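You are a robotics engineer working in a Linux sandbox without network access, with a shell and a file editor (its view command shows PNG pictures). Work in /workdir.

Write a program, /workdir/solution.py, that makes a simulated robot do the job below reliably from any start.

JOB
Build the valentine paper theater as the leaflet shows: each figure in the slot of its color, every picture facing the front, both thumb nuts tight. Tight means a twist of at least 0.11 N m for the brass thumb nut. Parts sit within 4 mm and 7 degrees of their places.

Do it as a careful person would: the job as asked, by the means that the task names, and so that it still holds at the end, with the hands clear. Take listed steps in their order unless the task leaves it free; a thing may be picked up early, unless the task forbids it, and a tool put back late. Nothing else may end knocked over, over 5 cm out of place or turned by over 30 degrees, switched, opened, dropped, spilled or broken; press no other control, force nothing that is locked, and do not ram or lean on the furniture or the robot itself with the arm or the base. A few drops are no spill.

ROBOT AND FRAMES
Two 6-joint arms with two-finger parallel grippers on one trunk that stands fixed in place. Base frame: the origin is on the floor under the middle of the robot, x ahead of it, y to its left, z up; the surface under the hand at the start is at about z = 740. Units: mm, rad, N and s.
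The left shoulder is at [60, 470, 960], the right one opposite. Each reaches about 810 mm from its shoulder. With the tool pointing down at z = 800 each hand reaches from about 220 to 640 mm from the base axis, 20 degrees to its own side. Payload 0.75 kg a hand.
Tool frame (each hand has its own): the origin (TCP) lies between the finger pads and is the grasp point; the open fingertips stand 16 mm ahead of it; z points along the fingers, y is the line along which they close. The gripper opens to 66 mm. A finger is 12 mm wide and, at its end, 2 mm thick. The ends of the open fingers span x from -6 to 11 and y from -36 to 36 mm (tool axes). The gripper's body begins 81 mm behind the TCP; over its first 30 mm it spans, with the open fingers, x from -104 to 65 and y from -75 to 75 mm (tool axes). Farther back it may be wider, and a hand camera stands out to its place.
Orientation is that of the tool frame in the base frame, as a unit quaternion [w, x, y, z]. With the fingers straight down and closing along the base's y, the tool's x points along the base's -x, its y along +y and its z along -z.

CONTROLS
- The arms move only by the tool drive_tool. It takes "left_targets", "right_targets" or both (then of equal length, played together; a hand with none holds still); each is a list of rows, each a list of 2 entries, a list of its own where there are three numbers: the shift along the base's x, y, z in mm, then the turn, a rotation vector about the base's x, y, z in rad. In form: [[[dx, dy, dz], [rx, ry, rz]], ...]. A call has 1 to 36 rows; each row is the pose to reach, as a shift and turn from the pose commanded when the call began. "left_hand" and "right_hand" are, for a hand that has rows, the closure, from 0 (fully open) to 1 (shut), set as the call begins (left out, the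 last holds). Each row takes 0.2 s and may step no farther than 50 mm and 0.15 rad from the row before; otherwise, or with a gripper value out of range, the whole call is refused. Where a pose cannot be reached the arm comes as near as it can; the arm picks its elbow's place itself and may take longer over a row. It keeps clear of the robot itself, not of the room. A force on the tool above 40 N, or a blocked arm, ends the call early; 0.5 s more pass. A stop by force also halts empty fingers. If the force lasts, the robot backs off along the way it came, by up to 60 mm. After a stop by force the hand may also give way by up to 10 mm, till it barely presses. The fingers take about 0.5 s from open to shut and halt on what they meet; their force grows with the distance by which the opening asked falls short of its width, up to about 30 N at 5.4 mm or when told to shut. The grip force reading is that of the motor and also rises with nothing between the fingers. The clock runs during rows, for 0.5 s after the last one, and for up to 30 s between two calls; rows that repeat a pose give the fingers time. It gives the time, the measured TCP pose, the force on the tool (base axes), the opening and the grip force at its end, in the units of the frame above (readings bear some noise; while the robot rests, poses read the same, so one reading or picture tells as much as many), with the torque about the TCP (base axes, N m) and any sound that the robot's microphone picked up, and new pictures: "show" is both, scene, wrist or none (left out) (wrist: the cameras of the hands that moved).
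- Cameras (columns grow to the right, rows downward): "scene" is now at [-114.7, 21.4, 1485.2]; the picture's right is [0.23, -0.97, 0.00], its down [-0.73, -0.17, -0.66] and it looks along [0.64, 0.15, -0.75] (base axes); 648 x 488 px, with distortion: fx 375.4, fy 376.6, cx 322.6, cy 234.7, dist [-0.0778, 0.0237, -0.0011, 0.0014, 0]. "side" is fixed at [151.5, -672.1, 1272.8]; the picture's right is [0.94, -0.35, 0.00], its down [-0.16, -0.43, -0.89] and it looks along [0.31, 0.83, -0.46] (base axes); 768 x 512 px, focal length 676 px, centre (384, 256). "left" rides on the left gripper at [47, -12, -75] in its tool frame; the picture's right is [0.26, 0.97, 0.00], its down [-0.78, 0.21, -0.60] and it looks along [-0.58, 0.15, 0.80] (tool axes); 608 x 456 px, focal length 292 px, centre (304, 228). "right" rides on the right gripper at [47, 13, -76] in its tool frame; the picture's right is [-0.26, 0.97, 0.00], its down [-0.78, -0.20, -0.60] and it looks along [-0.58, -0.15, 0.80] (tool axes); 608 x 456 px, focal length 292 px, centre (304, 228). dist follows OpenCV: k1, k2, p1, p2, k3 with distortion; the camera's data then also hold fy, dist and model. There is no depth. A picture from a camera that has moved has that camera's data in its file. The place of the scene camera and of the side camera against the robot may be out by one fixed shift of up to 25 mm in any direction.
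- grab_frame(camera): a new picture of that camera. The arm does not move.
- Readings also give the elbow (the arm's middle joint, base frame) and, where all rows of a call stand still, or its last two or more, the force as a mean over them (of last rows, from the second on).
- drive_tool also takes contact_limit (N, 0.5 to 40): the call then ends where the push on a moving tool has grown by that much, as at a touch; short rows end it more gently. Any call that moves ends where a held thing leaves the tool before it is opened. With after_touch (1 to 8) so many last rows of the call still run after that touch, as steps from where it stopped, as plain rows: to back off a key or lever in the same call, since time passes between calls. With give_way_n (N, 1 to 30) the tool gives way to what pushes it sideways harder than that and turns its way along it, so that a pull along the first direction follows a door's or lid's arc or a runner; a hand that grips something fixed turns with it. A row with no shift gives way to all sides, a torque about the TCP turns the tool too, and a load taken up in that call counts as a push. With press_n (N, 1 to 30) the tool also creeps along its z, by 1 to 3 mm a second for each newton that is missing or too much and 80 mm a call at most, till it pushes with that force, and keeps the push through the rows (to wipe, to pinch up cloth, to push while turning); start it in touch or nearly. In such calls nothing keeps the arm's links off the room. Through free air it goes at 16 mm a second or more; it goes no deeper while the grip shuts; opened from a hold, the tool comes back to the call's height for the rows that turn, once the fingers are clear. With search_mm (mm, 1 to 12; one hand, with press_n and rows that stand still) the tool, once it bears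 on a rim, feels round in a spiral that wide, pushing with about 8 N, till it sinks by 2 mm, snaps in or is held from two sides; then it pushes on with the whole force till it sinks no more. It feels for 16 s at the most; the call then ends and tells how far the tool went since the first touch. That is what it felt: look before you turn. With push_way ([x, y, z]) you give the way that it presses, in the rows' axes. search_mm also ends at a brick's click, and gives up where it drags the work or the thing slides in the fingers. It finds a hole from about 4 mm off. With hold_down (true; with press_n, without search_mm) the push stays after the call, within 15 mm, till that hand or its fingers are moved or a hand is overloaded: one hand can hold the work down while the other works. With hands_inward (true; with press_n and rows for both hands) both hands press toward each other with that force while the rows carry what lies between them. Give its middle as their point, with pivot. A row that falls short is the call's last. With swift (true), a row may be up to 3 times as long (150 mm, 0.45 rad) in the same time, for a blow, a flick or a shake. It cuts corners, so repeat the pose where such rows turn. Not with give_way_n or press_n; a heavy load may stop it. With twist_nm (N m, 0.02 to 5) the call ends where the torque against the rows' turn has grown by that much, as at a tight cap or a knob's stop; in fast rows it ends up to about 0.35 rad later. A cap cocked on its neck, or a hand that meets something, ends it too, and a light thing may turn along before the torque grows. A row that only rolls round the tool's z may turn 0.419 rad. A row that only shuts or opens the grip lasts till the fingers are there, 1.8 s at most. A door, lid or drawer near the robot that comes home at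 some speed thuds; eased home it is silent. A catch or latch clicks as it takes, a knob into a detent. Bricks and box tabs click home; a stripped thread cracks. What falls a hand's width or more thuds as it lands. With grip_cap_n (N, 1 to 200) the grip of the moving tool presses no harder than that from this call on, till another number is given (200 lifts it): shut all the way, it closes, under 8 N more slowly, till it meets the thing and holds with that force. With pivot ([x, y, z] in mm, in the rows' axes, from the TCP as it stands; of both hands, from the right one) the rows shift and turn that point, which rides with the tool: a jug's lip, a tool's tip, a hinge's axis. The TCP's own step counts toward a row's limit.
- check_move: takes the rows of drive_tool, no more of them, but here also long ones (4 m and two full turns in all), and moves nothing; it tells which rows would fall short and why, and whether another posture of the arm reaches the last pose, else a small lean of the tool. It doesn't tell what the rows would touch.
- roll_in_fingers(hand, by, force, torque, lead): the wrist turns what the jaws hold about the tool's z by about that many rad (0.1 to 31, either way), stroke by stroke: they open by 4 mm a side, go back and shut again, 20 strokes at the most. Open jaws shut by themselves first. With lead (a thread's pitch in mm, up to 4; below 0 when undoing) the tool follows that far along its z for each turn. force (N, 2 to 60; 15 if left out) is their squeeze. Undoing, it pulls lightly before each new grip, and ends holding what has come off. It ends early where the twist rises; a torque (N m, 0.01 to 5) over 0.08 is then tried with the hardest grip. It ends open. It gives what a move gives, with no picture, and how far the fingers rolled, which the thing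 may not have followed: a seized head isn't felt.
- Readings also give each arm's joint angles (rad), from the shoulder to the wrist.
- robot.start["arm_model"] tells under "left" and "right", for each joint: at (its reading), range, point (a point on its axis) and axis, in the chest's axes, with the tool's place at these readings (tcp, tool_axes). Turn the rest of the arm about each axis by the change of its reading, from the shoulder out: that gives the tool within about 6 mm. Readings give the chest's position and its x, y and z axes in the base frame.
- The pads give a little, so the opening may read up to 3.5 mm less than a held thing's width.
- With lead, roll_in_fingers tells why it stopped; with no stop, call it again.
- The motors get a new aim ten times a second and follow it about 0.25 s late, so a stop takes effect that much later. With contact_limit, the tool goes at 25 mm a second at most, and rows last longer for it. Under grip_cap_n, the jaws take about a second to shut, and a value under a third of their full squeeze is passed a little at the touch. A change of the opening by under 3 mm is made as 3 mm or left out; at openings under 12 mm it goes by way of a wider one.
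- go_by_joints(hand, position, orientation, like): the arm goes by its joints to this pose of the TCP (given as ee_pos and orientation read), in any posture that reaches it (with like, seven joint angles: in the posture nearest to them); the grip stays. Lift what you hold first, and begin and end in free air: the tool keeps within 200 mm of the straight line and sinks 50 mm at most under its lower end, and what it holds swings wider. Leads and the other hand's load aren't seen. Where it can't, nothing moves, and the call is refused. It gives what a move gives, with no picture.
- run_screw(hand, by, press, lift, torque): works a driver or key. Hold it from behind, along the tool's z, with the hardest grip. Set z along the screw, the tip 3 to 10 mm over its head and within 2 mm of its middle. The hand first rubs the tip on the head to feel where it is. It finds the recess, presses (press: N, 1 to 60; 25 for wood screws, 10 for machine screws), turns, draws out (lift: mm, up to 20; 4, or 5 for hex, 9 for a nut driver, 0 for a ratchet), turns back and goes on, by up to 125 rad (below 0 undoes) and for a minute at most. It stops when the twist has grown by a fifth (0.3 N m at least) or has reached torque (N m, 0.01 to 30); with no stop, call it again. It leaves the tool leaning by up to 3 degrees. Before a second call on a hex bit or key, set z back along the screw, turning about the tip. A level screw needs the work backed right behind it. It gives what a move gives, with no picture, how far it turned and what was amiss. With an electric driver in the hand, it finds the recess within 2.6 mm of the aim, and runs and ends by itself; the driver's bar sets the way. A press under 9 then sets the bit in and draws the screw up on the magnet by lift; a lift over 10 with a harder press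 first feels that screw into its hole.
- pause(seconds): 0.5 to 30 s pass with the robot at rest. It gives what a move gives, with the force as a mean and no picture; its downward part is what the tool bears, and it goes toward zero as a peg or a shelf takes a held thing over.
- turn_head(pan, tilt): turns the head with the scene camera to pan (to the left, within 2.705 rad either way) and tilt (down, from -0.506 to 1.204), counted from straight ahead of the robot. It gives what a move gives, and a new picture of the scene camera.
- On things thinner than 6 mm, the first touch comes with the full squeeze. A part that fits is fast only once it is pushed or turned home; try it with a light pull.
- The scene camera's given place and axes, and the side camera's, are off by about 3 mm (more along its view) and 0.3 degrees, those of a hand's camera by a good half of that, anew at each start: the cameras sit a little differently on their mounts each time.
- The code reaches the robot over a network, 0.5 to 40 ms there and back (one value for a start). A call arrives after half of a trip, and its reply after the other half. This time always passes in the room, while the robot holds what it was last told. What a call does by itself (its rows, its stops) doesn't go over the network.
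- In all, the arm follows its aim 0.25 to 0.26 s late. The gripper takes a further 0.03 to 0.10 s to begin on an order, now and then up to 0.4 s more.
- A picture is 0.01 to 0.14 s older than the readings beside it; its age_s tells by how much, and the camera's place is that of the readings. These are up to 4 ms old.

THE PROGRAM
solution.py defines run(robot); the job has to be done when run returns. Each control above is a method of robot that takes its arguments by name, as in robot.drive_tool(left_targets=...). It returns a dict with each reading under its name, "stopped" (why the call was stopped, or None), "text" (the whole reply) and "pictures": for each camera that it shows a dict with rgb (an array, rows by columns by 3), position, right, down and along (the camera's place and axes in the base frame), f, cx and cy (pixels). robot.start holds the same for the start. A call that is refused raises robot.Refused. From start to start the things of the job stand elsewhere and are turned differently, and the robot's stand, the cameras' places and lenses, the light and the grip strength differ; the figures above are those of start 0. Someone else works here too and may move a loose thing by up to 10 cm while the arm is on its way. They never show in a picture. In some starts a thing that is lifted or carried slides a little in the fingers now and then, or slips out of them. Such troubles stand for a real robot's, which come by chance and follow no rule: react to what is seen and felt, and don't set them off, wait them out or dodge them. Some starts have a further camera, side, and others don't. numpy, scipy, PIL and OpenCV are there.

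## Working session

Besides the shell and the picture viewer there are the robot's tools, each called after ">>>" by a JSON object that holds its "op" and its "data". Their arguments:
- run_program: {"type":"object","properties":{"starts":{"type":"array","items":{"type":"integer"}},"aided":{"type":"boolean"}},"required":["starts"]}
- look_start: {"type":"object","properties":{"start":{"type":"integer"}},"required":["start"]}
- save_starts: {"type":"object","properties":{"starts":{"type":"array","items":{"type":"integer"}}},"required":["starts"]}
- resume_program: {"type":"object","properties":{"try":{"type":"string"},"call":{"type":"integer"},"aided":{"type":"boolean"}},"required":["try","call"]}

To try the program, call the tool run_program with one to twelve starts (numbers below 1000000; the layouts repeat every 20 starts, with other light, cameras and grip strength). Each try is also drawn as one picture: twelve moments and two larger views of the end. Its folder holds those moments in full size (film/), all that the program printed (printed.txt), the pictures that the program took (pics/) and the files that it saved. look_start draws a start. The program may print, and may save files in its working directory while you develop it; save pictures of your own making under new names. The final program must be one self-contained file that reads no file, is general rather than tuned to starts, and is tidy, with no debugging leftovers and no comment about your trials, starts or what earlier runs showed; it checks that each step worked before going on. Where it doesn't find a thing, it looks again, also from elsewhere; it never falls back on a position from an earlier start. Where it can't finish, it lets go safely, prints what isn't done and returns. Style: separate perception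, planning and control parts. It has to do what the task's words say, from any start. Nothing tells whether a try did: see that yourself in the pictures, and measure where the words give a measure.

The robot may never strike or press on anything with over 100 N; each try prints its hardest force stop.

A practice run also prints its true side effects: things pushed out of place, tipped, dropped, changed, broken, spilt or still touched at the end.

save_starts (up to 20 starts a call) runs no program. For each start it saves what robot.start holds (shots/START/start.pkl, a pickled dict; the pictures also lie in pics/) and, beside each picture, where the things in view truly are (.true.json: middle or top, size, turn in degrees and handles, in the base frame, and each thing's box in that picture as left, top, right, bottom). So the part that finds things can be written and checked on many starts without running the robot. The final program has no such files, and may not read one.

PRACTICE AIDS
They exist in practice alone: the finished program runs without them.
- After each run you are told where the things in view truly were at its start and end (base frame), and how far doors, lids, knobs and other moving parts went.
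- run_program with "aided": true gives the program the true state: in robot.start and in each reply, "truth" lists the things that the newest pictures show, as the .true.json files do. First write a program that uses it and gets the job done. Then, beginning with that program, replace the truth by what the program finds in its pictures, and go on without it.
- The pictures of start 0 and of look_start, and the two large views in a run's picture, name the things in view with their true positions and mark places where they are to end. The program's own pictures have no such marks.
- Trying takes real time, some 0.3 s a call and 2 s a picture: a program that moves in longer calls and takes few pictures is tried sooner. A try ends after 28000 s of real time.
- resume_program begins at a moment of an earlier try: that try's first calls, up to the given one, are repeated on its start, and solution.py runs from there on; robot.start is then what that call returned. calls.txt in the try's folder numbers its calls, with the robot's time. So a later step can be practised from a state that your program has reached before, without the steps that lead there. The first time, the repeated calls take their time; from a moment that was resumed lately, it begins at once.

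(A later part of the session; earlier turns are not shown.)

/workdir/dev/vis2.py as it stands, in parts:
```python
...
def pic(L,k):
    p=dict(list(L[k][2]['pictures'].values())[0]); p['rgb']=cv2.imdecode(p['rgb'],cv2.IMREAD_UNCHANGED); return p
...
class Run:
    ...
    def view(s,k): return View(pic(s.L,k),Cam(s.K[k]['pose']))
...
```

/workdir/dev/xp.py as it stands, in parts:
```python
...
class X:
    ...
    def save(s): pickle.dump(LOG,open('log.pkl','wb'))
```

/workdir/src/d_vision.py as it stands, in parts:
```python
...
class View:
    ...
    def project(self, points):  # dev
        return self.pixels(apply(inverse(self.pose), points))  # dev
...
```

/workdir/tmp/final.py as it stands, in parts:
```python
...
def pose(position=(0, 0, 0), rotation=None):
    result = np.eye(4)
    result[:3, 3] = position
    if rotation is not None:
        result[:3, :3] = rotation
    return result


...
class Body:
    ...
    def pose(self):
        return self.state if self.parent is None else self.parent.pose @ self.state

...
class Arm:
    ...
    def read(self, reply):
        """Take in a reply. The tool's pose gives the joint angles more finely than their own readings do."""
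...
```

>>> {"op": "run_program", "data": {"starts": [300,301,302,303,304,305,306,307,308,309,310,311], "aided": true}}

```text
start 300: the program ran to its end; ended at 278 s after 133 calls; force stops 0; side effects: none; picture: runs/027_start300/film.png
truly, at the start (base frame, mm): grooved side wall middle [535.0, 221.0, 826.0], turned -90.0 degrees; grooved side wall middle [535.0, -75.0, 826.0], turned 90.0 degrees; blue sky flat middle [590.0, -199.0, 810.0], turned -90.0 degrees; green garden flat middle [492.0, 345.0, 810.0], turned -90.0 degrees; pink hearts flat middle [490.0, -199.0, 810.0], turned -90.0 degrees; red curtain flat middle [590.0, 345.0, 810.0], turned -90.0 degrees; bear figure middle [390.0, -237.0, 790.0], turned -90.0 degrees; puppy figure middle [390.0, 382.0, 792.0], turned -90.0 degrees; lamb figure middle [355.0, 308.0, 786.0], turned -90.0 degrees; mail box figure middle [355.0, -162.0, 781.0], turned -90.0 degrees; yellow flower bush middle [390.0, -82.0, 768.0], turned -90.0 degrees; theater roof middle [341.0, 121.0, 766.0], turned 4.0 degrees; heart crest middle [390.0, 228.0, 783.0], turned -90.0 degrees; brass thumb nut middle [347.0, 217.0, 754.0], turned -45.0 degrees; brass thumb nut middle [336.0, -102.0, 754.0], turned 165.0 degrees; blue project board middle [460.0, 73.0, 752.0], turned -90.0 degrees
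truly, at the end (base frame, mm): grooved side wall middle [535.0, 221.0, 826.0], turned -90.0 degrees; grooved side wall middle [535.0, -75.0, 826.0], turned 90.0 degrees; blue sky flat middle [590.0, -199.0, 810.0], turned -90.0 degrees; green garden flat middle [492.0, 345.0, 810.0], turned -90.0 degrees; pink hearts flat middle [490.0, -199.0, 810.0], turned -90.0 degrees; red curtain flat middle [590.0, 345.0, 810.0], turned -90.0 degrees; bear figure middle [390.0, -237.0, 790.0], turned -90.0 degrees; puppy figure middle [390.0, 382.0, 792.0], turned -90.0 degrees; lamb figure middle [355.0, 308.0, 786.0], turned -90.0 degrees; mail box figure middle [355.0, -162.0, 781.0], turned -90.0 degrees; yellow flower bush middle [372.0, -83.0, 758.0], turned -91.0 degrees; theater roof middle [341.0, 121.0, 766.0], turned 4.0 degrees; heart crest middle [390.0, 228.0, 783.0], turned -90.0 degrees; brass thumb nut middle [347.0, 217.0, 754.0], turned -45.0 degrees; brass thumb nut middle [336.0, -102.0, 754.0], turned 165.0 degrees
Trouble: dropped
Trouble: dropped
Trouble: the bush is not to be seen
Trouble: the bush is not to be seen
Trouble: the bush is not to be seen
Trouble: the bush is not to be seen
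GAVE UP

start 301: the program ran to its end; ended at 136 s after 87 calls; force stops 0; side effects: none; picture: runs/027_start301/film.png
truly, at the start (base frame, mm): grooved side wall middle [535.0, 171.0, 826.0], turned -90.0 degrees; grooved side wall middle [535.0, -125.0, 826.0], turned 90.0 degrees; blue sky flat middle [590.0, -249.0, 810.0], turned -90.0 degrees; green garden flat middle [492.0, 295.0, 810.0], turned -90.0 degrees; pink hearts flat middle [490.0, -249.0, 810.0], turned -90.0 degrees; red curtain flat middle [590.0, 295.0, 810.0], turned -90.0 degrees; bear figure middle [390.0, -287.0, 790.0], turned -90.0 degrees; puppy figure middle [390.0, 332.0, 792.0], turned -90.0 degrees; lamb figure middle [355.0, 258.0, 786.0], turned -90.0 degrees; mail box figure middle [355.0, -212.0, 781.0], turned -90.0 degrees; yellow flower bush middle [390.0, -132.0, 768.0], turned -90.0 degrees; theater roof middle [331.0, 32.0, 764.0], turned 130.0 degrees; heart crest middle [390.0, 178.0, 783.0], turned -90.0 degrees; brass thumb nut middle [320.0, 198.0, 754.0], turned 146.0 degrees; brass thumb nut middle [330.0, -112.0, 754.0], turned -90.0 degrees; blue project board middle [460.0, 23.0, 752.0], turned -90.0 degrees
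truly, at the end (base frame, mm): grooved side wall middle [535.0, 171.0, 826.0], turned -90.0 degrees; grooved side wall middle [535.0, -125.0, 826.0], turned 90.0 degrees; blue sky flat middle [590.0, -249.0, 810.0], turned -90.0 degrees; green garden flat middle [492.0, 295.0, 810.0], turned -90.0 degrees; pink hearts flat middle [490.0, -249.0, 810.0], turned -90.0 degrees; red curtain flat middle [590.0, 295.0, 810.0], turned -90.0 degrees; bear figure middle [390.0, -287.0, 790.0], turned -90.0 degrees; puppy figure middle [390.0, 332.0, 792.0], turned -90.0 degrees; lamb figure middle [355.0, 258.0, 786.0], turned -90.0 degrees; mail box figure middle [355.0, -212.0, 781.0], turned -90.0 degrees; yellow flower bush middle [454.0, -6.0, 770.0], turned -90.0 degrees; theater roof middle [331.0, 32.0, 764.0], turned 130.0 degrees; heart crest middle [390.0, 178.0, 783.0], turned -90.0 degrees; brass thumb nut middle [320.0, 198.0, 754.0], turned 146.0 degrees; brass thumb nut middle [330.0, -112.0, 754.0], turned -90.0 degrees; blue project board middle [460.0, 23.0, 752.0], turned -90.0 degrees
Trouble: dropped
Trouble: dropped
BUSH IN

start 302: the program ran to its end; ended at 263 s after 135 calls; force stops 0; side effects: none; picture: runs/027_start302/film.png
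truly, at the start (base frame, mm): grooved side wall middle [485.0, 171.0, 826.0], turned -90.0 degrees; grooved side wall middle [485.0, -125.0, 826.0], turned 90.0 degrees; blue sky flat middle [540.0, -249.0, 810.0], turned -90.0 degrees; green garden flat middle [442.0, 295.0, 810.0], turned -90.0 degrees; pink hearts flat middle [440.0, -249.0, 810.0], turned -90.0 degrees; red curtain flat middle [540.0, 295.0, 810.0], turned -90.0 degrees; bear figure middle [340.0, -287.0, 790.0], turned -90.0 degrees; puppy figure middle [340.0, 332.0, 792.0], turned -90.0 degrees; lamb figure middle [305.0, 258.0, 786.0], turned -90.0 degrees; mail box figure middle [305.0, -212.0, 781.0], turned -90.0 degrees; yellow flower bush middle [340.0, -132.0, 768.0], turned -90.0 degrees; theater roof middle [310.0, 23.0, 766.0], turned -90.0 degrees; heart crest middle [340.0, 178.0, 783.0], turned -90.0 degrees; brass thumb nut middle [270.0, 228.0, 754.0], turned -153.0 degrees; brass thumb nut middle [260.0, -111.0, 754.0], turned 157.0 degrees; theater stage middle [451.0, 23.0, 756.0], turned -90.0 degrees
truly, at the end (base frame, mm): grooved side wall middle [485.0, 171.0, 826.0], turned -90.0 degrees; grooved side wall middle [485.0, -125.0, 826.0], turned 90.0 degrees; blue sky flat middle [540.0, -249.0, 810.0], turned -90.0 degrees; green garden flat middle [442.0, 295.0, 810.0], turned -90.0 degrees; pink hearts flat middle [440.0, -249.0, 810.0], turned -90.0 degrees; red curtain flat middle [540.0, 295.0, 810.0], turned -90.0 degrees; bear figure middle [340.0, -287.0, 790.0], turned -90.0 degrees; puppy figure middle [340.0, 332.0, 792.0], turned -90.0 degrees; lamb figure middle [305.0, 258.0, 786.0], turned -90.0 degrees; mail box figure middle [305.0, -212.0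, 781.0], turned -90.0 degrees; yellow flower bush middle [323.0, -132.0, 759.0], turned -92.0 degrees; theater roof middle [310.0, 23.0, 766.0], turned -90.0 degrees; heart crest middle [340.0, 178.0, 783.0], turned -90.0 degrees; brass thumb nut middle [270.0, 228.0, 754.0], turned -153.0 degrees; brass thumb nut middle [260.0, -111.0, 754.0], turned 157.0 degrees
Trouble: dropped
Trouble: dropped
Trouble: the bush is not to be seen
Trouble: the bush is not to be seen
Trouble: the bush is not to be seen
Trouble: the bush is not to be seen
GAVE UP

start 303: the program ran to its end; ended at 150 s after 90 calls; force stops 0; side effects: none; picture: runs/027_start303/film.png
truly, at the start (base frame, mm): grooved side wall middle [535.0, 221.0, 826.0], turned -90.0 degrees; grooved side wall middle [535.0, -75.0, 826.0], turned 90.0 degrees; blue sky flat middle [590.0, -199.0, 810.0], turned -90.0 degrees; green garden flat middle [492.0, 345.0, 810.0], turned -90.0 degrees; pink hearts flat middle [490.0, -199.0, 810.0], turned -90.0 degrees; red curtain flat middle [590.0, 345.0, 810.0], turned -90.0 degrees; bear figure middle [390.0, -237.0, 790.0], turned -90.0 degrees; puppy figure middle [390.0, 382.0, 792.0], turned -90.0 degrees; lamb figure middle [355.0, 308.0, 786.0], turned -90.0 degrees; mail box figure middle [355.0, -162.0, 781.0], turned -90.0 degrees; yellow flower bush middle [390.0, -82.0, 768.0], turned -90.0 degrees; theater roof middle [312.0, 60.0, 761.0], turned 72.0 degrees; heart crest middle [390.0, 228.0, 783.0], turned -90.0 degrees; brass thumb nut middle [330.0, 208.0, 754.0], turned -90.0 degrees; brass thumb nut middle [330.0, -62.0, 754.0], turned -90.0 degrees; blue project board middle [460.0, 73.0, 752.0], turned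 -90.0 degrees
truly, at the end (base frame, mm): grooved side wall middle [535.0, 221.0, 826.0], turned -90.0 degrees; grooved side wall middle [535.0, -75.0, 826.0], turned 90.0 degrees; blue sky flat middle [590.0, -199.0, 810.0], turned -90.0 degrees; green garden flat middle [492.0, 345.0, 810.0], turned -90.0 degrees; pink hearts flat middle [490.0, -199.0, 810.0], turned -90.0 degrees; red curtain flat middle [590.0, 345.0, 810.0], turned -90.0 degrees; bear figure middle [390.0, -237.0, 790.0], turned -90.0 degrees; puppy figure middle [390.0, 382.0, 792.0], turned -90.0 degrees; lamb figure middle [355.0, 308.0, 786.0], turned -90.0 degrees; mail box figure middle [355.0, -162.0, 781.0], turned -90.0 degrees; yellow flower bush middle [454.0, 44.0, 770.0], turned -90.0 degrees; theater roof middle [312.0, 60.0, 761.0], turned 72.0 degrees; heart crest middle [390.0, 228.0, 783.0], turned -90.0 degrees; brass thumb nut middle [330.0, 208.0, 754.0], turned -90.0 degrees; brass thumb nut middle [330.0, -62.0, 754.0], turned -90.0 degrees; blue project board middle [460.0, 73.0, 752.0], turned -90.0 degrees
Trouble: dropped
Trouble: dropped
BUSH IN

start 304: the program ran to its end; ended at 208 s after 103 calls; force stops 0; side effects: none; picture: runs/027_start304/film.png
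truly, at the start (base frame, mm): grooved side wall middle [535.0, 171.0, 826.0], turned -90.0 degrees; grooved side wall middle [535.0, -125.0, 826.0], turned 90.0 degrees; blue sky flat middle [590.0, -249.0, 810.0], turned -90.0 degrees; green garden flat middle [492.0, 295.0, 810.0], turned -90.0 degrees; pink hearts flat middle [490.0, -249.0, 810.0], turned -90.0 degrees; red curtain flat middle [590.0, 295.0, 810.0], turned -90.0 degrees; bear figure middle [390.0, -287.0, 790.0], turned -90.0 degrees; puppy figure middle [390.0, 332.0, 792.0], turned -90.0 degrees; lamb figure middle [355.0, 258.0, 786.0], turned -90.0 degrees; mail box figure middle [355.0, -212.0, 781.0], turned -90.0 degrees; yellow flower bush middle [390.0, -132.0, 768.0], turned -90.0 degrees; theater roof middle [289.0, 35.0, 756.0], turned 82.0 degrees; heart crest middle [390.0, 178.0, 783.0], turned -90.0 degrees; brass thumb nut middle [351.0, 184.0, 754.0], turned -56.0 degrees; brass thumb nut middle [334.0, -129.0, 754.0], turned -134.0 degrees; blue project board middle [460.0, 23.0, 752.0], turned -90.0 degrees
truly, at the end (base frame, mm): grooved side wall middle [535.0, 171.0, 826.0], turned -90.0 degrees; grooved side wall middle [535.0, -125.0, 826.0], turned 90.0 degrees; blue sky flat middle [590.0, -249.0, 810.0], turned -90.0 degrees; green garden flat middle [492.0, 295.0, 810.0], turned -90.0 degrees; pink hearts flat middle [490.0, -249.0, 810.0], turned -90.0 degrees; red curtain flat middle [590.0, 295.0, 810.0], turned -90.0 degrees; bear figure middle [390.0, -287.0, 790.0], turned -90.0 degrees; puppy figure middle [390.0, 332.0, 792.0], turned -90.0 degrees; lamb figure middle [355.0, 258.0, 786.0], turned -90.0 degrees; mail box figure middle [355.0, -212.0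, 781.0], turned -90.0 degrees; yellow flower bush middle [369.0, -136.0, 757.0], turned -100.0 degrees; theater roof middle [289.0, 35.0, 756.0], turned 82.0 degrees; heart crest middle [390.0, 178.0, 783.0], turned -90.0 degrees; brass thumb nut middle [351.0, 184.0, 754.0], turned -56.0 degrees; brass thumb nut middle [334.0, -129.0, 754.0], turned -144.0 degrees; blue project board middle [460.0, 23.0, 752.0], turned -90.0 degrees
Trouble: dropped
Trouble: dropped
Trouble: the right arm stopped: out of reach
Trouble: the right arm stopped: out of reach
Trouble: the right arm stopped: out of reach
Trouble: the right arm stopped: out of reach
GAVE UP

start 305: the program ran to its end; ended at 359 s after 170 calls; force stops 0; side effects: none; picture: runs/027_start305/film.png
truly, at the start (base frame, mm): grooved side wall middle [585.0, 171.0, 826.0], turned -90.0 degrees; grooved side wall middle [585.0, -125.0, 826.0], turned 90.0 degrees; blue sky flat middle [640.0, -249.0, 810.0], turned -90.0 degrees; green garden flat middle [542.0, 295.0, 810.0], turned -90.0 degrees; pink hearts flat middle [540.0, -249.0, 810.0], turned -90.0 degrees; red curtain flat middle [640.0, 295.0, 810.0], turned -90.0 degrees; bear figure middle [440.0, -287.0, 790.0], turned -90.0 degrees; puppy figure middle [440.0, 332.0, 792.0], turned -90.0 degrees; lamb figure middle [405.0, 258.0, 786.0], turned -90.0 degrees; mail box figure middle [405.0, -212.0, 781.0], turned -90.0 degrees; yellow flower bush middle [440.0, -132.0, 768.0], turned -90.0 degrees; theater roof middle [390.0, 56.0, 765.0], turned 13.0 degrees; heart crest middle [440.0, 178.0, 783.0], turned -90.0 degrees; brass thumb nut middle [370.0, 223.0, 754.0], turned 120.0 degrees; brass thumb nut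 middle [380.0, -112.0, 754.0], turned -90.0 degrees; blue project board middle [510.0, 23.0, 752.0], turned -90.0 degrees
truly, at the end (base frame, mm): grooved side wall middle [585.0, 171.0, 826.0], turned -90.0 degrees; grooved side wall middle [585.0, -125.0, 826.0], turned 90.0 degrees; blue sky flat middle [640.0, -249.0, 810.0], turned -90.0 degrees; green garden flat middle [543.0, 295.0, 810.0], turned -90.0 degrees; pink hearts flat middle [540.0, -249.0, 810.0], turned -90.0 degrees; red curtain flat middle [640.0, 295.0, 810.0], turned -90.0 degrees; bear figure middle [440.0, -287.0, 790.0], turned -90.0 degrees; puppy figure middle [440.0, 332.0, 792.0], turned -90.0 degrees; lamb figure middle [405.0, 258.0, 786.0], turned -90.0 degrees; mail box figure middle [405.0, -212.0, 781.0], turned -90.0 degrees; yellow flower bush middle [420.0, -137.0, 758.0], turned -101.0 degrees; theater roof middle [390.0, 56.0, 765.0], turned 13.0 degrees; heart crest middle [440.0, 178.0, 783.0], turned -90.0 degrees; brass thumb nut middle [370.0, 223.0, 754.0], turned 120.0 degrees; brass thumb nut middle [380.0, -112.0, 754.0], turned -90.0 degrees
Trouble: dropped
Trouble: dropped
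Trouble: the bush is not to be seen
Trouble: the bush is not to be seen
Trouble: the bush is not to be seen
Trouble: the bush is not to be seen
GAVE UP

start 306: the program ran to its end; ended at 153 s after 96 calls; force stops 0; side effects: none; picture: runs/027_start306/film.png
truly, at the start (base frame, mm): grooved side wall middle [635.0, 121.0, 826.0], turned -90.0 degrees; grooved side wall middle [635.0, -175.0, 826.0], turned 90.0 degrees; blue sky flat middle [690.0, -299.0, 810.0], turned -90.0 degrees; green garden flat middle [592.0, 245.0, 810.0], turned -90.0 degrees; pink hearts flat middle [590.0, -299.0, 810.0], turned -90.0 degrees; red curtain flat middle [690.0, 245.0, 810.0], turned -90.0 degrees; bear figure middle [490.0, -337.0, 790.0], turned -90.0 degrees; puppy figure middle [490.0, 282.0, 792.0], turned -90.0 degrees; lamb figure middle [455.0, 208.0, 786.0], turned -90.0 degrees; mail box figure middle [455.0, -262.0, 781.0], turned -90.0 degrees; yellow flower bush middle [490.0, -182.0, 768.0], turned -90.0 degrees; theater roof middle [469.0, -28.0, 766.0], turned -105.0 degrees; heart crest middle [490.0, 128.0, 783.0], turned -90.0 degrees; brass thumb nut middle [430.0, 108.0, 754.0], turned -90.0 degrees; brass thumb nut middle [415.0, -206.0, 754.0], turned -153.0 degrees; blue project board middle [560.0, -27.0, 752.0], turned -90.0 degrees
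truly, at the end (base frame, mm): grooved side wall middle [635.0, 121.0, 826.0], turned -90.0 degrees; grooved side wall middle [635.0, -175.0, 826.0], turned 90.0 degrees; blue sky flat middle [690.0, -299.0, 810.0], turned -90.0 degrees; green garden flat middle [592.0, 245.0, 810.0], turned -90.0 degrees; pink hearts flat middle [590.0, -299.0, 810.0], turned -90.0 degrees; red curtain flat middle [690.0, 245.0, 810.0], turned -90.0 degrees; bear figure middle [490.0, -337.0, 790.0], turned -90.0 degrees; puppy figure middle [490.0, 282.0, 792.0], turned -90.0 degrees; lamb figure middle [455.0, 208.0, 786.0], turned -90.0 degrees; mail box figure middle [455.0, -262.0, 781.0], turned -90.0 degrees; yellow flower bush middle [553.0, -56.0, 770.0], turned -90.0 degrees; theater roof middle [469.0, -28.0, 766.0], turned -105.0 degrees; heart crest middle [490.0, 128.0, 783.0], turned -90.0 degrees; brass thumb nut middle [430.0, 108.0, 754.0], turned -90.0 degrees; brass thumb nut middle [415.0, -206.0, 754.0], turned -153.0 degrees; blue project board middle [560.0, -27.0, 752.0], turned -90.0 degrees
Trouble: dropped
Trouble: dropped
BUSH IN

start 307: the program ran to its end; ended at 428 s after 207 calls; force stops 0; side effects: none; picture: runs/027_start307/film.png
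truly, at the start (base frame, mm): grooved side wall middle [535.0, 121.0, 826.0], turned -90.0 degrees; grooved side wall middle [535.0, -175.0, 826.0], turned 90.0 degrees; blue sky flat middle [590.0, -299.0, 810.0], turned -90.0 degrees; green garden flat middle [492.0, 245.0, 810.0], turned -90.0 degrees; pink hearts flat middle [490.0, -299.0, 810.0], turned -90.0 degrees; red curtain flat middle [590.0, 245.0, 810.0], turned -90.0 degrees; bear figure middle [390.0, -337.0, 790.0], turned -90.0 degrees; puppy figure middle [390.0, 282.0, 792.0], turned -90.0 degrees; lamb figure middle [355.0, 208.0, 786.0], turned -90.0 degrees; mail box figure middle [355.0, -262.0, 781.0], turned -90.0 degrees; yellow flower bush middle [390.0, -182.0, 768.0], turned -90.0 degrees; theater roof middle [351.0, -31.0, 766.0], turned -112.0 degrees; heart crest middle [390.0, 128.0, 783.0], turned -90.0 degrees; brass thumb nut middle [330.0, 108.0, 754.0], turned -90.0 degrees; brass thumb nut middle [314.0, -192.0, 754.0], turned 36.0 degrees; blue project board middle [460.0, -27.0, 752.0], turned -90.0 degrees
truly, at the end (base frame, mm): grooved side wall middle [535.0, 121.0, 826.0], turned -90.0 degrees; grooved side wall middle [535.0, -175.0, 826.0], turned 90.0 degrees; blue sky flat middle [590.0, -299.0, 810.0], turned -90.0 degrees; green garden flat middle [493.0, 245.0, 810.0], turned -90.0 degrees; pink hearts flat middle [490.0, -299.0, 810.0], turned -90.0 degrees; red curtain flat middle [590.0, 245.0, 810.0], turned -90.0 degrees; bear figure middle [390.0, -337.0, 790.0], turned -90.0 degrees; puppy figure middle [390.0, 282.0, 792.0], turned -90.0 degrees; lamb figure middle [355.0, 208.0, 786.0], turned -90.0 degrees; mail box figure middle [355.0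, -262.0, 781.0], turned -90.0 degrees; yellow flower bush middle [368.0, -197.0, 757.0], turned -113.0 degrees; theater roof middle [351.0, -31.0, 766.0], turned -112.0 degrees; heart crest middle [390.0, 128.0, 783.0], turned -90.0 degrees; brass thumb nut middle [330.0, 108.0, 754.0], turned -90.0 degrees; brass thumb nut middle [314.0, -192.0, 754.0], turned 36.0 degrees; blue project board middle [460.0, -27.0, 752.0], turned -90.0 degrees
Trouble: dropped
Trouble: dropped
Trouble: the bush is not to be seen
Trouble: the bush is not to be seen
Trouble: the bush is not to be seen
TIME

start 308: the program ran to its end; ended at 254 s after 125 calls; force stops 0; side effects: none; picture: runs/027_start308/film.png
truly, at the start (base frame, mm): grooved side wall middle [535.0, 121.0, 826.0], turned -90.0 degrees; grooved side wall middle [535.0, -175.0, 826.0], turned 90.0 degrees; blue sky flat middle [590.0, -299.0, 810.0], turned -90.0 degrees; green garden flat middle [492.0, 245.0, 810.0], turned -90.0 degrees; pink hearts flat middle [490.0, -299.0, 810.0], turned -90.0 degrees; red curtain flat middle [590.0, 245.0, 810.0], turned -90.0 degrees; bear figure middle [390.0, -337.0, 790.0], turned -90.0 degrees; puppy figure middle [390.0, 282.0, 792.0], turned -90.0 degrees; lamb figure middle [355.0, 208.0, 786.0], turned -90.0 degrees; mail box figure middle [355.0, -262.0, 781.0], turned -90.0 degrees; yellow flower bush middle [390.0, -182.0, 768.0], turned -90.0 degrees; theater roof middle [360.0, -27.0, 766.0], turned -90.0 degrees; heart crest middle [390.0, 128.0, 783.0], turned -90.0 degrees; brass thumb nut middle [330.0, 108.0, 754.0], turned -90.0 degrees; brass thumb nut middle [330.0, -162.0, 754.0], turned -90.0 degrees; blue project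 board middle [460.0, -27.0, 752.0], turned -90.0 degrees
truly, at the end (base frame, mm): grooved side wall middle [535.0, 121.0, 826.0], turned -90.0 degrees; grooved side wall middle [535.0, -175.0, 826.0], turned 90.0 degrees; blue sky flat middle [590.0, -299.0, 810.0], turned -90.0 degrees; green garden flat middle [492.0, 245.0, 810.0], turned -90.0 degrees; pink hearts flat middle [490.0, -299.0, 810.0], turned -90.0 degrees; red curtain flat middle [590.0, 245.0, 810.0], turned -90.0 degrees; bear figure middle [390.0, -337.0, 790.0], turned -90.0 degrees; puppy figure middle [390.0, 282.0, 792.0], turned -90.0 degrees; lamb figure middle [355.0, 208.0, 786.0], turned -90.0 degrees; mail box figure middle [355.0, -262.0, 781.0], turned -90.0 degrees; yellow flower bush middle [372.0, -182.0, 758.0], turned -91.0 degrees; theater roof middle [360.0, -27.0, 766.0], turned -90.0 degrees; heart crest middle [390.0, 128.0, 783.0], turned -90.0 degrees; brass thumb nut middle [330.0, 108.0, 754.0], turned -90.0 degrees; brass thumb nut middle [330.0, -162.0, 754.0], turned -90.0 degrees
Trouble: dropped
Trouble: the bush is not to be seen
Trouble: the bush is not to be seen
Trouble: the bush is not to be seen
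Trouble: the bush is not to be seen
Trouble: the bush is not to be seen
GAVE UP

start 309: the program ran to its end; ended at 266 s after 132 calls; force stops 0; side effects: none; picture: runs/027_start309/film.png
truly, at the start (base frame, mm): grooved side wall middle [535.0, 221.0, 826.0], turned -90.0 degrees; grooved side wall middle [535.0, -75.0, 826.0], turned 90.0 degrees; blue sky flat middle [590.0, -199.0, 810.0], turned -90.0 degrees; green garden flat middle [492.0, 345.0, 810.0], turned -90.0 degrees; pink hearts flat middle [490.0, -199.0, 810.0], turned -90.0 degrees; red curtain flat middle [590.0, 345.0, 810.0], turned -90.0 degrees; bear figure middle [390.0, -237.0, 790.0], turned -90.0 degrees; puppy figure middle [390.0, 382.0, 792.0], turned -90.0 degrees; lamb figure middle [355.0, 308.0, 786.0], turned -90.0 degrees; mail box figure middle [355.0, -162.0, 781.0], turned -90.0 degrees; yellow flower bush middle [390.0, -82.0, 768.0], turned -90.0 degrees; theater roof middle [315.0, 69.0, 761.0], turned -94.0 degrees; heart crest middle [390.0, 228.0, 783.0], turned -90.0 degrees; brass thumb nut middle [330.0, 208.0, 754.0], turned -90.0 degrees; brass thumb nut middle [330.0, -62.0, 754.0], turned -90.0 degrees; blue project board middle [460.0, 73.0, 752.0], turned -90.0 degrees
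truly, at the end (base frame, mm): grooved side wall middle [535.0, 221.0, 826.0], turned -90.0 degrees; grooved side wall middle [535.0, -75.0, 826.0], turned 90.0 degrees; blue sky flat middle [590.0, -199.0, 810.0], turned -90.0 degrees; green garden flat middle [492.0, 345.0, 810.0], turned -90.0 degrees; pink hearts flat middle [490.0, -199.0, 810.0], turned -90.0 degrees; red curtain flat middle [590.0, 345.0, 810.0], turned -90.0 degrees; bear figure middle [390.0, -237.0, 790.0], turned -90.0 degrees; puppy figure middle [390.0, 382.0, 792.0], turned -90.0 degrees; lamb figure middle [355.0, 308.0, 786.0], turned -90.0 degrees; mail box figure middle [355.0, -162.0, 781.0], turned -90.0 degrees; yellow flower bush middle [373.0, -83.0, 758.0], turned -91.0 degrees; theater roof middle [315.0, 69.0, 761.0], turned -94.0 degrees; heart crest middle [390.0, 228.0, 783.0], turned -90.0 degrees; brass thumb nut middle [330.0, 208.0, 754.0], turned -90.0 degrees; brass thumb nut middle [330.0, -62.0, 754.0], turned -90.0 degrees
Trouble: dropped
Trouble: dropped
Trouble: the bush is not to be seen
Trouble: the bush is not to be seen
Trouble: the bush is not to be seen
Trouble: the bush is not to be seen
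GAVE UP

start 310: the program ran to its end; ended at 135 s after 75 calls; force stops 0; side effects: none; picture: runs/027_start310/film.png
truly, at the start (base frame, mm): grooved side wall middle [585.0, 171.0, 826.0], turned -90.0 degrees; grooved side wall middle [585.0, -125.0, 826.0], turned 90.0 degrees; blue sky flat middle [640.0, -249.0, 810.0], turned -90.0 degrees; green garden flat middle [542.0, 295.0, 810.0], turned -90.0 degrees; pink hearts flat middle [540.0, -249.0, 810.0], turned -90.0 degrees; red curtain flat middle [640.0, 295.0, 810.0], turned -90.0 degrees; bear figure middle [440.0, -287.0, 790.0], turned -90.0 degrees; puppy figure middle [440.0, 332.0, 792.0], turned -90.0 degrees; lamb figure middle [405.0, 258.0, 786.0], turned -90.0 degrees; mail box figure middle [405.0, -212.0, 781.0], turned -90.0 degrees; yellow flower bush middle [440.0, -132.0, 768.0], turned -90.0 degrees; theater roof middle [410.0, 23.0, 766.0], turned -90.0 degrees; heart crest middle [440.0, 178.0, 783.0], turned -90.0 degrees; brass thumb nut middle [391.0, 146.0, 754.0], turned 144.0 degrees; brass thumb nut middle [377.0, -159.0, 754.0], turned 98.0 degrees; blue project board middle [510.0, 23.0, 752.0], turned -90.0 degrees
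truly, at the end (base frame, mm): grooved side wall middle [585.0, 171.0, 826.0], turned -90.0 degrees; grooved side wall middle [585.0, -125.0, 826.0], turned 90.0 degrees; blue sky flat middle [640.0, -249.0, 810.0], turned -90.0 degrees; green garden flat middle [542.0, 295.0, 810.0], turned -90.0 degrees; pink hearts flat middle [540.0, -249.0, 810.0], turned -90.0 degrees; red curtain flat middle [640.0, 295.0, 810.0], turned -90.0 degrees; bear figure middle [440.0, -287.0, 790.0], turned -90.0 degrees; puppy figure middle [440.0, 332.0, 792.0], turned -90.0 degrees; lamb figure middle [405.0, 258.0, 786.0], turned -90.0 degrees; mail box figure middle [405.0, -212.0, 781.0], turned -90.0 degrees; yellow flower bush middle [443.0, -135.0, 778.0], turned -90.0 degrees; theater roof middle [410.0, 23.0, 766.0], turned -90.0 degrees; heart crest middle [440.0, 178.0, 783.0], turned -90.0 degrees; brass thumb nut middle [391.0, 146.0, 754.0], turned 144.0 degrees; brass thumb nut middle [377.0, -159.0, 754.0], turned 98.0 degrees
Trouble: dropped
Trouble: dropped
Trouble: the bush is not where it was seen
Trouble: no hand can get at the bush
Trouble: no hand can get at the bush
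Trouble: no hand can get at the bush
GAVE UP

start 311: the program ran to its end; ended at 182 s after 112 calls; force stops 0; side effects: none; picture: runs/027_start311/film.png
truly, at the start (base frame, mm): grooved side wall middle [535.0, 221.0, 826.0], turned -90.0 degrees; grooved side wall middle [535.0, -75.0, 826.0], turned 90.0 degrees; blue sky flat middle [590.0, -199.0, 810.0], turned -90.0 degrees; green garden flat middle [492.0, 345.0, 810.0], turned -90.0 degrees; pink hearts flat middle [490.0, -199.0, 810.0], turned -90.0 degrees; red curtain flat middle [590.0, 345.0, 810.0], turned -90.0 degrees; bear figure middle [390.0, -237.0, 790.0], turned -90.0 degrees; puppy figure middle [390.0, 382.0, 792.0], turned -90.0 degrees; lamb figure middle [355.0, 308.0, 786.0], turned -90.0 degrees; mail box figure middle [355.0, -162.0, 781.0], turned -90.0 degrees; yellow flower bush middle [390.0, -82.0, 768.0], turned -90.0 degrees; theater roof middle [295.0, 68.0, 757.0], turned -86.0 degrees; heart crest middle [390.0, 228.0, 783.0], turned -90.0 degrees; brass thumb nut middle [334.0, 262.0, 754.0], turned 146.0 degrees; brass thumb nut middle [330.0, -62.0, 754.0], turned -90.0 degrees; blue project board middle [460.0, 73.0, 752.0], turned -90.0 degrees
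truly, at the end (base frame, mm): grooved side wall middle [535.0, 221.0, 826.0], turned -90.0 degrees; grooved side wall middle [535.0, -75.0, 826.0], turned 90.0 degrees; blue sky flat middle [590.0, -199.0, 810.0], turned -90.0 degrees; green garden flat middle [492.0, 345.0, 810.0], turned -90.0 degrees; pink hearts flat middle [490.0, -199.0, 810.0], turned -90.0 degrees; red curtain flat middle [590.0, 345.0, 810.0], turned -90.0 degrees; bear figure middle [390.0, -237.0, 790.0], turned -90.0 degrees; puppy figure middle [390.0, 382.0, 792.0], turned -90.0 degrees; lamb figure middle [355.0, 308.0, 786.0], turned -90.0 degrees; mail box figure middle [355.0, -162.0, 781.0], turned -90.0 degrees; yellow flower bush middle [453.0, 44.0, 770.0], turned -91.0 degrees; theater roof middle [295.0, 68.0, 757.0], turned -86.0 degrees; heart crest middle [390.0, 228.0, 783.0], turned -90.0 degrees; brass thumb nut middle [334.0, 262.0, 754.0], turned 146.0 degrees; brass thumb nut middle [330.0, -62.0, 754.0], turned -90.0 degrees; blue project board middle [460.0, 73.0, 752.0], turned -90.0 degrees
Trouble: dropped
Trouble: dropped
BUSH IN
```

```bash
cd /workdir; for s in 300 301 302 303 304 305 306 307 308 309 310 311; do echo "== $s"; grep -E "RESCUE|TROUBLE|DROP|JOB|MOVE|dragged|STOP" runs/027_start$s/out.txt | cut -c1-130 | head -n 12; done; ls runs/027_start300/pics | wc -l; cat tmp/f.py; cat dev/vis2.py
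```

```text
== 300
19 RESCUE [ -69.99 -154.99  767.39] top [ 0. -0.  1.] back -0.0
19 JOB bush right 1.23 tilt 50.0 sweep 0.0 drop 0 skew 0
30 DROP from 109.29
33 TROUBLE dropped
40 RESCUE [ -69.89 -155.22  767.55] top [ 0.01 -0.01  1.  ] back -0.01
40 JOB bush right 1.35 tilt 50.0 sweep 0.0 drop 0 skew 0
49 DROP from 112.95
52 TROUBLE dropped
77 TROUBLE the bush is not to be seen
95 TROUBLE the bush is not to be seen
113 TROUBLE the bush is not to be seen
133 TROUBLE the bush is not to be seen
== 301
19 RESCUE [ -69.96 -155.05  767.39] top [ 0.01 -0.    1.  ] back -0.01
19 JOB bush right 1.89 tilt 45.0 sweep 0.0 drop 0 skew 0
27 DROP from 92.87
30 TROUBLE dropped
37 RESCUE [ -69.99 -155.28  767.5 ] top [ 0.01 -0.01  1.  ] back -0.01
37 JOB bush right 1.98 tilt 45.0 sweep 0.0 drop 0 skew 0
49 DROP from 48.57
52 TROUBLE dropped
59 RESCUE [ -69.97 -155.26  767.57] top [ 0.01 -0.01  1.  ] back -0.01
59 JOB bush right 2.0 tilt 45.0 sweep 0.0 drop 0 skew 0
== 302
19 RESCUE [ -69.97 -155.    767.39] top [ 0. -0.  1.] back -0.0
19 JOB bush right 1.67 tilt 45.0 sweep 0.0 drop 0 skew 0
30 DROP from 115.9
33 TROUBLE dropped
40 RESCUE [ -69.91 -155.22  767.51] top [ 0.01 -0.01  1.  ] back -0.01
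40 JOB bush right 1.77 tilt 45.0 sweep 0.0 drop 0 skew 0
51 DROP from 92.03
54 TROUBLE dropped
77 TROUBLE the bush is not to be seen
95 TROUBLE the bush is not to be seen
115 TROUBLE the bush is not to be seen
135 TROUBLE the bush is not to be seen
== 303
19 RESCUE [ -69.94 -155.08  767.4 ] top [ 0. -0.  1.] back -0.0
19 JOB bush right 1.36 tilt 50.0 sweep 0.0 drop 0 skew 0
28 DROP from 57.83
31 TROUBLE dropped
38 RESCUE [ -69.94 -155.38  767.51] top [ 0.01 -0.01  1.  ] back -0.01
38 JOB bush right 1.43 tilt 50.0 sweep 0.0 drop 0 skew 0
49 DROP from 96.26
52 TROUBLE dropped
59 RESCUE [ -69.98 -154.96  767.49] top [ 0.01 -0.    1.  ] back -0.01
59 JOB bush right 1.36 tilt 50.0 sweep 0.0 drop 0 skew 0
== 304
19 RESCUE [ -69.94 -154.97  767.4 ] top [ 0.01 -0.    1.  ] back -0.01
19 JOB bush right 1.23 tilt 50.0 sweep 0.0 drop 0 skew 0
28 DROP from 46.7
31 TROUBLE dropped
38 RESCUE [ -69.9  -155.21  767.58] top [ 0.01 -0.01  1.  ] back -0.01
38 JOB bush right 1.3 tilt 50.0 sweep 0.0 drop 0 skew 0
47 DROP from 72.08
50 TROUBLE dropped
68 RESCUE [ -83.79 -154.22  752.43] top [-0.98  0.06 -0.17] back 0.97
68 MOVE None
73   dragged [-19.8 -19.8   0. ] [-20.06 -12.86   0.18] [4.6 6.3 4.2]
78 RESCUE [ -87.44 -154.42  751.14] top [-0.98  0.17 -0.04] back 0.99
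== 305
19 RESCUE [ -69.91 -155.08  767.4 ] top [ 0.01 -0.    1.  ] back -0.01
19 JOB bush right 1.24 tilt 50.0 sweep 0.0 drop 0 skew 0
27 DROP from 64.95
30 TROUBLE dropped
37 RESCUE [ -69.92 -155.24  767.56] top [ 0.01 -0.01  1.  ] back -0.01
37 JOB bush right 1.33 tilt 50.0 sweep 0.0 drop 0 skew 0
46 DROP from 21.91
50 TROUBLE dropped
68 RESCUE [ -84.87 -151.76  751.02] top [-0.99  0.02 -0.16] back 0.96
68 MOVE None
73   dragged [-19.8 -19.8   0. ] [-21.43 -13.08  -0.37] [4.6 5.1 2. ]
94 TROUBLE the bush is not to be seen
== 306
19 RESCUE [ -69.98 -155.03  767.39] top [ 0.01 -0.    1.  ] back -0.01
19 JOB bush right 1.65 tilt 45.0 sweep 0.0 drop 0 skew 0
28 DROP from 77.47
31 TROUBLE dropped
38 RESCUE [ -69.83 -155.21  767.49] top [ 0.01 -0.01  1.  ] back -0.01
38 JOB bush right 1.69 tilt 45.0 sweep 0.0 drop 0 skew 0
47 DROP from 39.8
51 TROUBLE dropped
58 RESCUE [ -69.92 -155.01  767.5 ] top [ 0.01 -0.01  1.  ] back -0.01
58 JOB bush right 1.71 tilt 45.0 sweep 0.0 drop 0 skew 0
== 307
19 RESCUE [ -69.97 -155.08  767.4 ] top [ 0. -0.  1.] back -0.0
19 JOB bush right 1.7 tilt 45.0 sweep 0.0 drop 0 skew 0
27 DROP from 26.62
29 TROUBLE dropped
36 RESCUE [ -69.88 -155.2   767.47] top [ 0.01 -0.01  1.  ] back -0.01
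36 JOB bush right 1.81 tilt 45.0 sweep 0.0 drop 0 skew 0
45 DROP from 17.81
49 TROUBLE dropped
67 RESCUE [ -84.09 -152.    749.74] top [-0.99  0.03 -0.16] back 0.96
67 MOVE None
72   dragged [-19.8 -19.8   0. ] [-19.97 -11.37   1.85] [2.4 5.9 6.9]
77 RESCUE [ -89.84 -157.43  752.76] top [ 0.97 -0.07  0.21] back 0.97
== 308
19 RESCUE [ -69.97 -155.    767.4 ] top [ 0. -0.  1.] back -0.0
19 JOB bush right 1.62 tilt 45.0 sweep 0.0 drop 0 skew 0
27 DROP from 52.47
30 TROUBLE dropped
51 TROUBLE the bush is not to be seen
69 TROUBLE the bush is not to be seen
87 TROUBLE the bush is not to be seen
105 TROUBLE the bush is not to be seen
125 TROUBLE the bush is not to be seen
== 309
19 RESCUE [ -69.93 -154.99  767.4 ] top [ 0. -0.  1.] back -0.0
19 JOB bush right 1.26 tilt 50.0 sweep 0.0 drop 0 skew 0
27 DROP from 24.5
29 TROUBLE dropped
36 RESCUE [ -69.91 -155.16  767.49] top [ 0.01 -0.01  1.  ] back -0.01
36 JOB bush right 1.34 tilt 50.0 sweep 0.0 drop 0 skew 0
46 DROP from 99.51
49 TROUBLE dropped
72 TROUBLE the bush is not to be seen
92 TROUBLE the bush is not to be seen
112 TROUBLE the bush is not to be seen
132 TROUBLE the bush is not to be seen
== 310
19 RESCUE [ -69.99 -154.99  767.39] top [ 0. -0.  1.] back -0.0
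19 JOB bush right 1.7 tilt 45.0 sweep 0.0 drop 0 skew 0
28 DROP from 115.34
31 TROUBLE dropped
38 RESCUE [ -70.01 -155.33  767.51] top [ 0.01 -0.01  1.  ] back -0.01
38 JOB bush right 1.88 tilt 45.0 sweep 0.0 drop 0 skew 0
47 DROP from 115.75
50 TROUBLE dropped
57 RESCUE [ -69.03 -155.64  768.25] top [ 0.04 -0.03  1.  ] back -0.04
57 JOB bush right 2.25 tilt 45.0 sweep 0.0 drop 0 skew 0
61 TROUBLE the bush is not where it was seen
68 RESCUE [ -54.23 -148.77  750.5 ] top [ 1.   -0.01 -0.06] back -1.0
== 311
19 RESCUE [ -69.99 -154.99  767.39] top [ 0. -0.  1.] back -0.0
19 JOB bush right 1.22 tilt 50.0 sweep 0.0 drop 0 skew 0
27 DROP from 26.73
29 TROUBLE dropped
36 RESCUE [ -69.87 -155.05  767.48] top [0.01 0.   1.  ] back -0.01
36 JOB bush right 1.28 tilt 50.0 sweep 0.0 drop 0 skew 0
45 DROP from 55.17
48 TROUBLE dropped
55 RESCUE [ -69.86 -155.17  767.52] top [ 0.01 -0.01  1.  ] back -0.01
55 JOB bush right 1.32 tilt 50.0 sweep 0.0 drop 0 skew 0
114
exec(open('dev/vis2.py').read())
run,name,a,b=sys.argv[1],sys.argv[2],int(sys.argv[3]),int(sys.argv[4])
L=load_log(run)
for k in range(a,b):
    n,kw,r=L[k]
    t=[x for x in r.get('truth',[]) if name in str(x.get('name'))]
    h=[x for x in ('left','right') if x+'_targets' in kw]
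    h=h[0] if h else kw.get('hand')
    print(k,n[:5],h or kw.get('camera'),len(kw.get(str(h)+'_targets',[])),np.round(kw[h+'_targets'][-1][0]) if h and h+'_targets' in kw else '', *([r.get(h+'_ee_pos'), r.get(h+'_gripper_width'), r.get(h+'_grip_force'),r.get(h+'_force')] if h else []), [(x['centre'],x['yaw'],x['tilt']) for x in t], (r.get('stopped') or '')[:20], [l for l in r.get('text','').split('\n') if 'sound' in l or 'thud' in l])
import sys,pickle,os,glob,time,json
sys.path.insert(0,'/workdir/dev')
from vis import *
exec(load_src())
np.set_printoptions(precision=2,suppress=True,linewidth=200)
QUIET=True
def say(*a):
    if not QUIET: print(*[round(float(x), 2) if isinstance(x, (float, np.floating)) else x for x in a])
def six(p):
    d = as_six(p); return np.r_[d[:3], d[3:] / DEG].round(1)
def keep(*a): pass
def folder(run): return run if run[0]=='/' else f'/workdir/runs/{run}' if os.path.isdir(f'/workdir/runs/{run}') else glob.glob(f'/workdir/runs/{run}*')[0]
def stream(path):
    out=[]; f=open(path,'rb')
    try:
        while 1: out.append(pickle.load(f))
    except (EOFError,pickle.UnpicklingError): return out
def load_log(run):
    d=folder(run); return stream(d+'/log.stream') if os.path.exists(d+'/log.stream') else pickle.load(open(d+'/log.pkl','rb'))
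def pic(L,k):
    p=dict(list(L[k][2]['pictures'].values())[0]); p['rgb']=cv2.imdecode(p['rgb'],cv2.IMREAD_UNCHANGED); return p
class Cam:
    def __init__(s,p): s.pose=p
class Run:
    def __init__(s,run,views=None):
        s.L=load_log(run); d=folder(run); s.K=dict(stream(views or d+'/views.stream')) if os.path.exists(d+'/views.stream') else pickle.load(open(d+'/views.pkl','rb'))
        st=dict(s.L[0][2]); s.w=World(st); s.B={b.name:b for b in s.w.belief.members if isinstance(b,Body)}
    def view(s,k): return View(pic(s.L,k),Cam(s.K[k]['pose']))
    def shown(s,k,scale=1,at=None,half=80,only=None,dots=True):
        """picture k with the believed outlines; at: body name or world point to crop round"""
        v=s.view(k); P=s.K[k]['bodies']; D=[]
        for n,p in P.items(): b=s.B[n]; b.parent=None; b.state=p; D.append(b)
        E=Edges(v,Drawing(v,D),[b for b in D[1:] if only is None or b.name in only]); E.search(3)
        ag=(E.strength*np.exp(-0.5*(E.offset/0.8)**2)).sum(1)*3
        if not dots: E.pixel=E.pixel[:0]
        crop=None
        if at is not None:
            c=v.project(P[at][:3,3] if isinstance(at,str) else np.array(at,float)); c=np.clip(c,half,np.array([v.width,v.height])-half).astype(int); crop=(c[0]-half,c[1]-half,c[0]+half,c[1]+half)
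        return overlay(v,E,ag,scale,crop,flip='scene' not in s.L[k][2]['pictures'])
```

```bash
cd /workdir && cat > tmp/t1.py <<'EOF'
exec(open('dev/vis2.py').read())
tiles=[]
for s,k0 in ((300,52),(302,54),(305,50),(307,49),(308,30),(309,49),(310,50),(304,50)):
    R=Run(f'027_start{s}')
    ks=[k for k in sorted(R.K) if k>k0 and 'scene' not in R.L[k][2]['pictures']]
    k=ks[0]; v=R.view(k); c=v.project(np.array([-80,-155,760.])).astype(int); c=np.clip(c,70,[v.width-70,v.height-70])
    im=pic(R.L,k)['rgb'][c[1]-70:c[1]+70,c[0]-70:c[0]+70]; im=cv2.resize(im,None,fx=2.5,fy=2.5,interpolation=cv2.INTER_CUBIC)
    tiles.append(im); t=[x for x in R.L[k][2].get('truth',[]) if 'bush' in x['name']]
    print(s,k,v.pose[:3,3].round(),[(x['centre'],x['yaw'],x['tilt']) for x in t])
Image.fromarray(np.vstack([np.hstack(tiles[:4]),np.hstack(tiles[4:])])).save('tmp/o.png')
EOF
python3 tmp/t1.py; sed -n '/ 52 TROUBLE/,/ 62 /p' runs/027_start300/out.txt | head -0; grep candidate runs/027_start300/out.txt | grep bush | sed -n 14,30p | cut -c1-120
```

```text
300 60 [-143. -197.  899.] [([372.0, -83.0, 758.0], -91.0, 124)]
302 61 [-113. -225.  898.] [([323.0, -132.0, 759.0], -92.0, 125)]
305 57 [-129. -210.  900.] [([422.0, -131.0, 758.0], -89.0, 123)]
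307 56 [-114. -227.  900.] [([373.0, -183.0, 759.0], -91.0, 125)]
308 37 [-114. -227.  900.] [([372.0, -182.0, 758.0], -91.0, 124)]
309 56 [-115. -226.  900.] [([373.0, -83.0, 758.0], -91.0, 124)]
310 57 [-115. -225.  897.] [([443.0, -135.0, 778.0], -90.0, 0)]
304 57 [-113. -226.  901.] [([373.0, -134.0, 758.0], -93.0, 124)]
60    candidate bush 0.7 0.79 [-100.8 -158.3  746.8   -5.1   80.2    3.6]
60    candidate bush 0.7 0.86 [-102.9 -152.6  749.2  122.4   -7.9  129.2]
60    candidate bush 0.7 0.76 [ -71.  -153.9  749.8  128.5   11.  -123.7]
60    candidate bush 0.7 0.82 [ -68.2 -152.7  752.9    4.6  -97.6   -3.3]
60    candidate bush 0.34 0.59 [  63.6 -161.5  749.9  -68.4   70.9   76.5]
60    candidate bush 0.34 0.59 [  66.3 -159.3  750.8  -59.6  -78.   -58.4]
60    candidate bush 0.34 0.5 [  60.4 -131.1  750.2   56.5   69.4  -61.8]
60    candidate bush 0.34 0.58 [  58.7 -132.6  749.9   80.5  -62.2   78.7]
60    candidate bush 0.31 0.37 [-108.  -255.4  750.8  -30.5   91.1   25. ]
60    candidate bush 0.31 0.35 [-108.4 -255.1  750.1 -110.5  -29.3 -107.5]
60    candidate bush 0.31 0.48 [ -82.3 -239.4  750.1  115.1   29.7 -105.5]
60    candidate bush 0.31 0.48 [ -82.  -238.5  751.    24.1  -94.2   25.5]
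60    candidate bush 0.55 0.72 [ -70.4 -154.8  751.9   -0.9   -3.7    1.8]
63    candidate bush 0.54 0.62 [-101.1 -157.1  748.    -1.2   87.8    0.2]
63    candidate bush 0.54 0.76 [-100.3 -156.6  748.1  122.6    2.   131.2]
63    candidate bush 0.54 0.59 [ -67.2 -155.3  750.2  123.9   -1.3 -125.3]
63    candidate bush 0.54 0.82 [ -68.2 -155.1  750.9   -2.1  -94.4    2.4]Traceback (most recent call last):
  File "/workdir/tmp/t1.py", line 10, in <module>
    Image.fromarray(np.vstack([np.hstack(tiles[:4]),np.hstack(tiles[4:])])).save('tmp/o.png')
    ^^^^^
NameError: name 'Image' is not defined
```

View /workdir/tmp/o.png

```text
The path /workdir/tmp/o.png does not exist. Please provide a valid path.
```

```bash
cd /workdir && sed -i "s/^Image.fromarray(\(.*\))\.save('tmp\/o.png')/cv2.imwrite('tmp\/o.png',\1[:,:,::-1])/" tmp/t1.py && python3 tmp/t1.py >/dev/null
```

```text
(no output)
```

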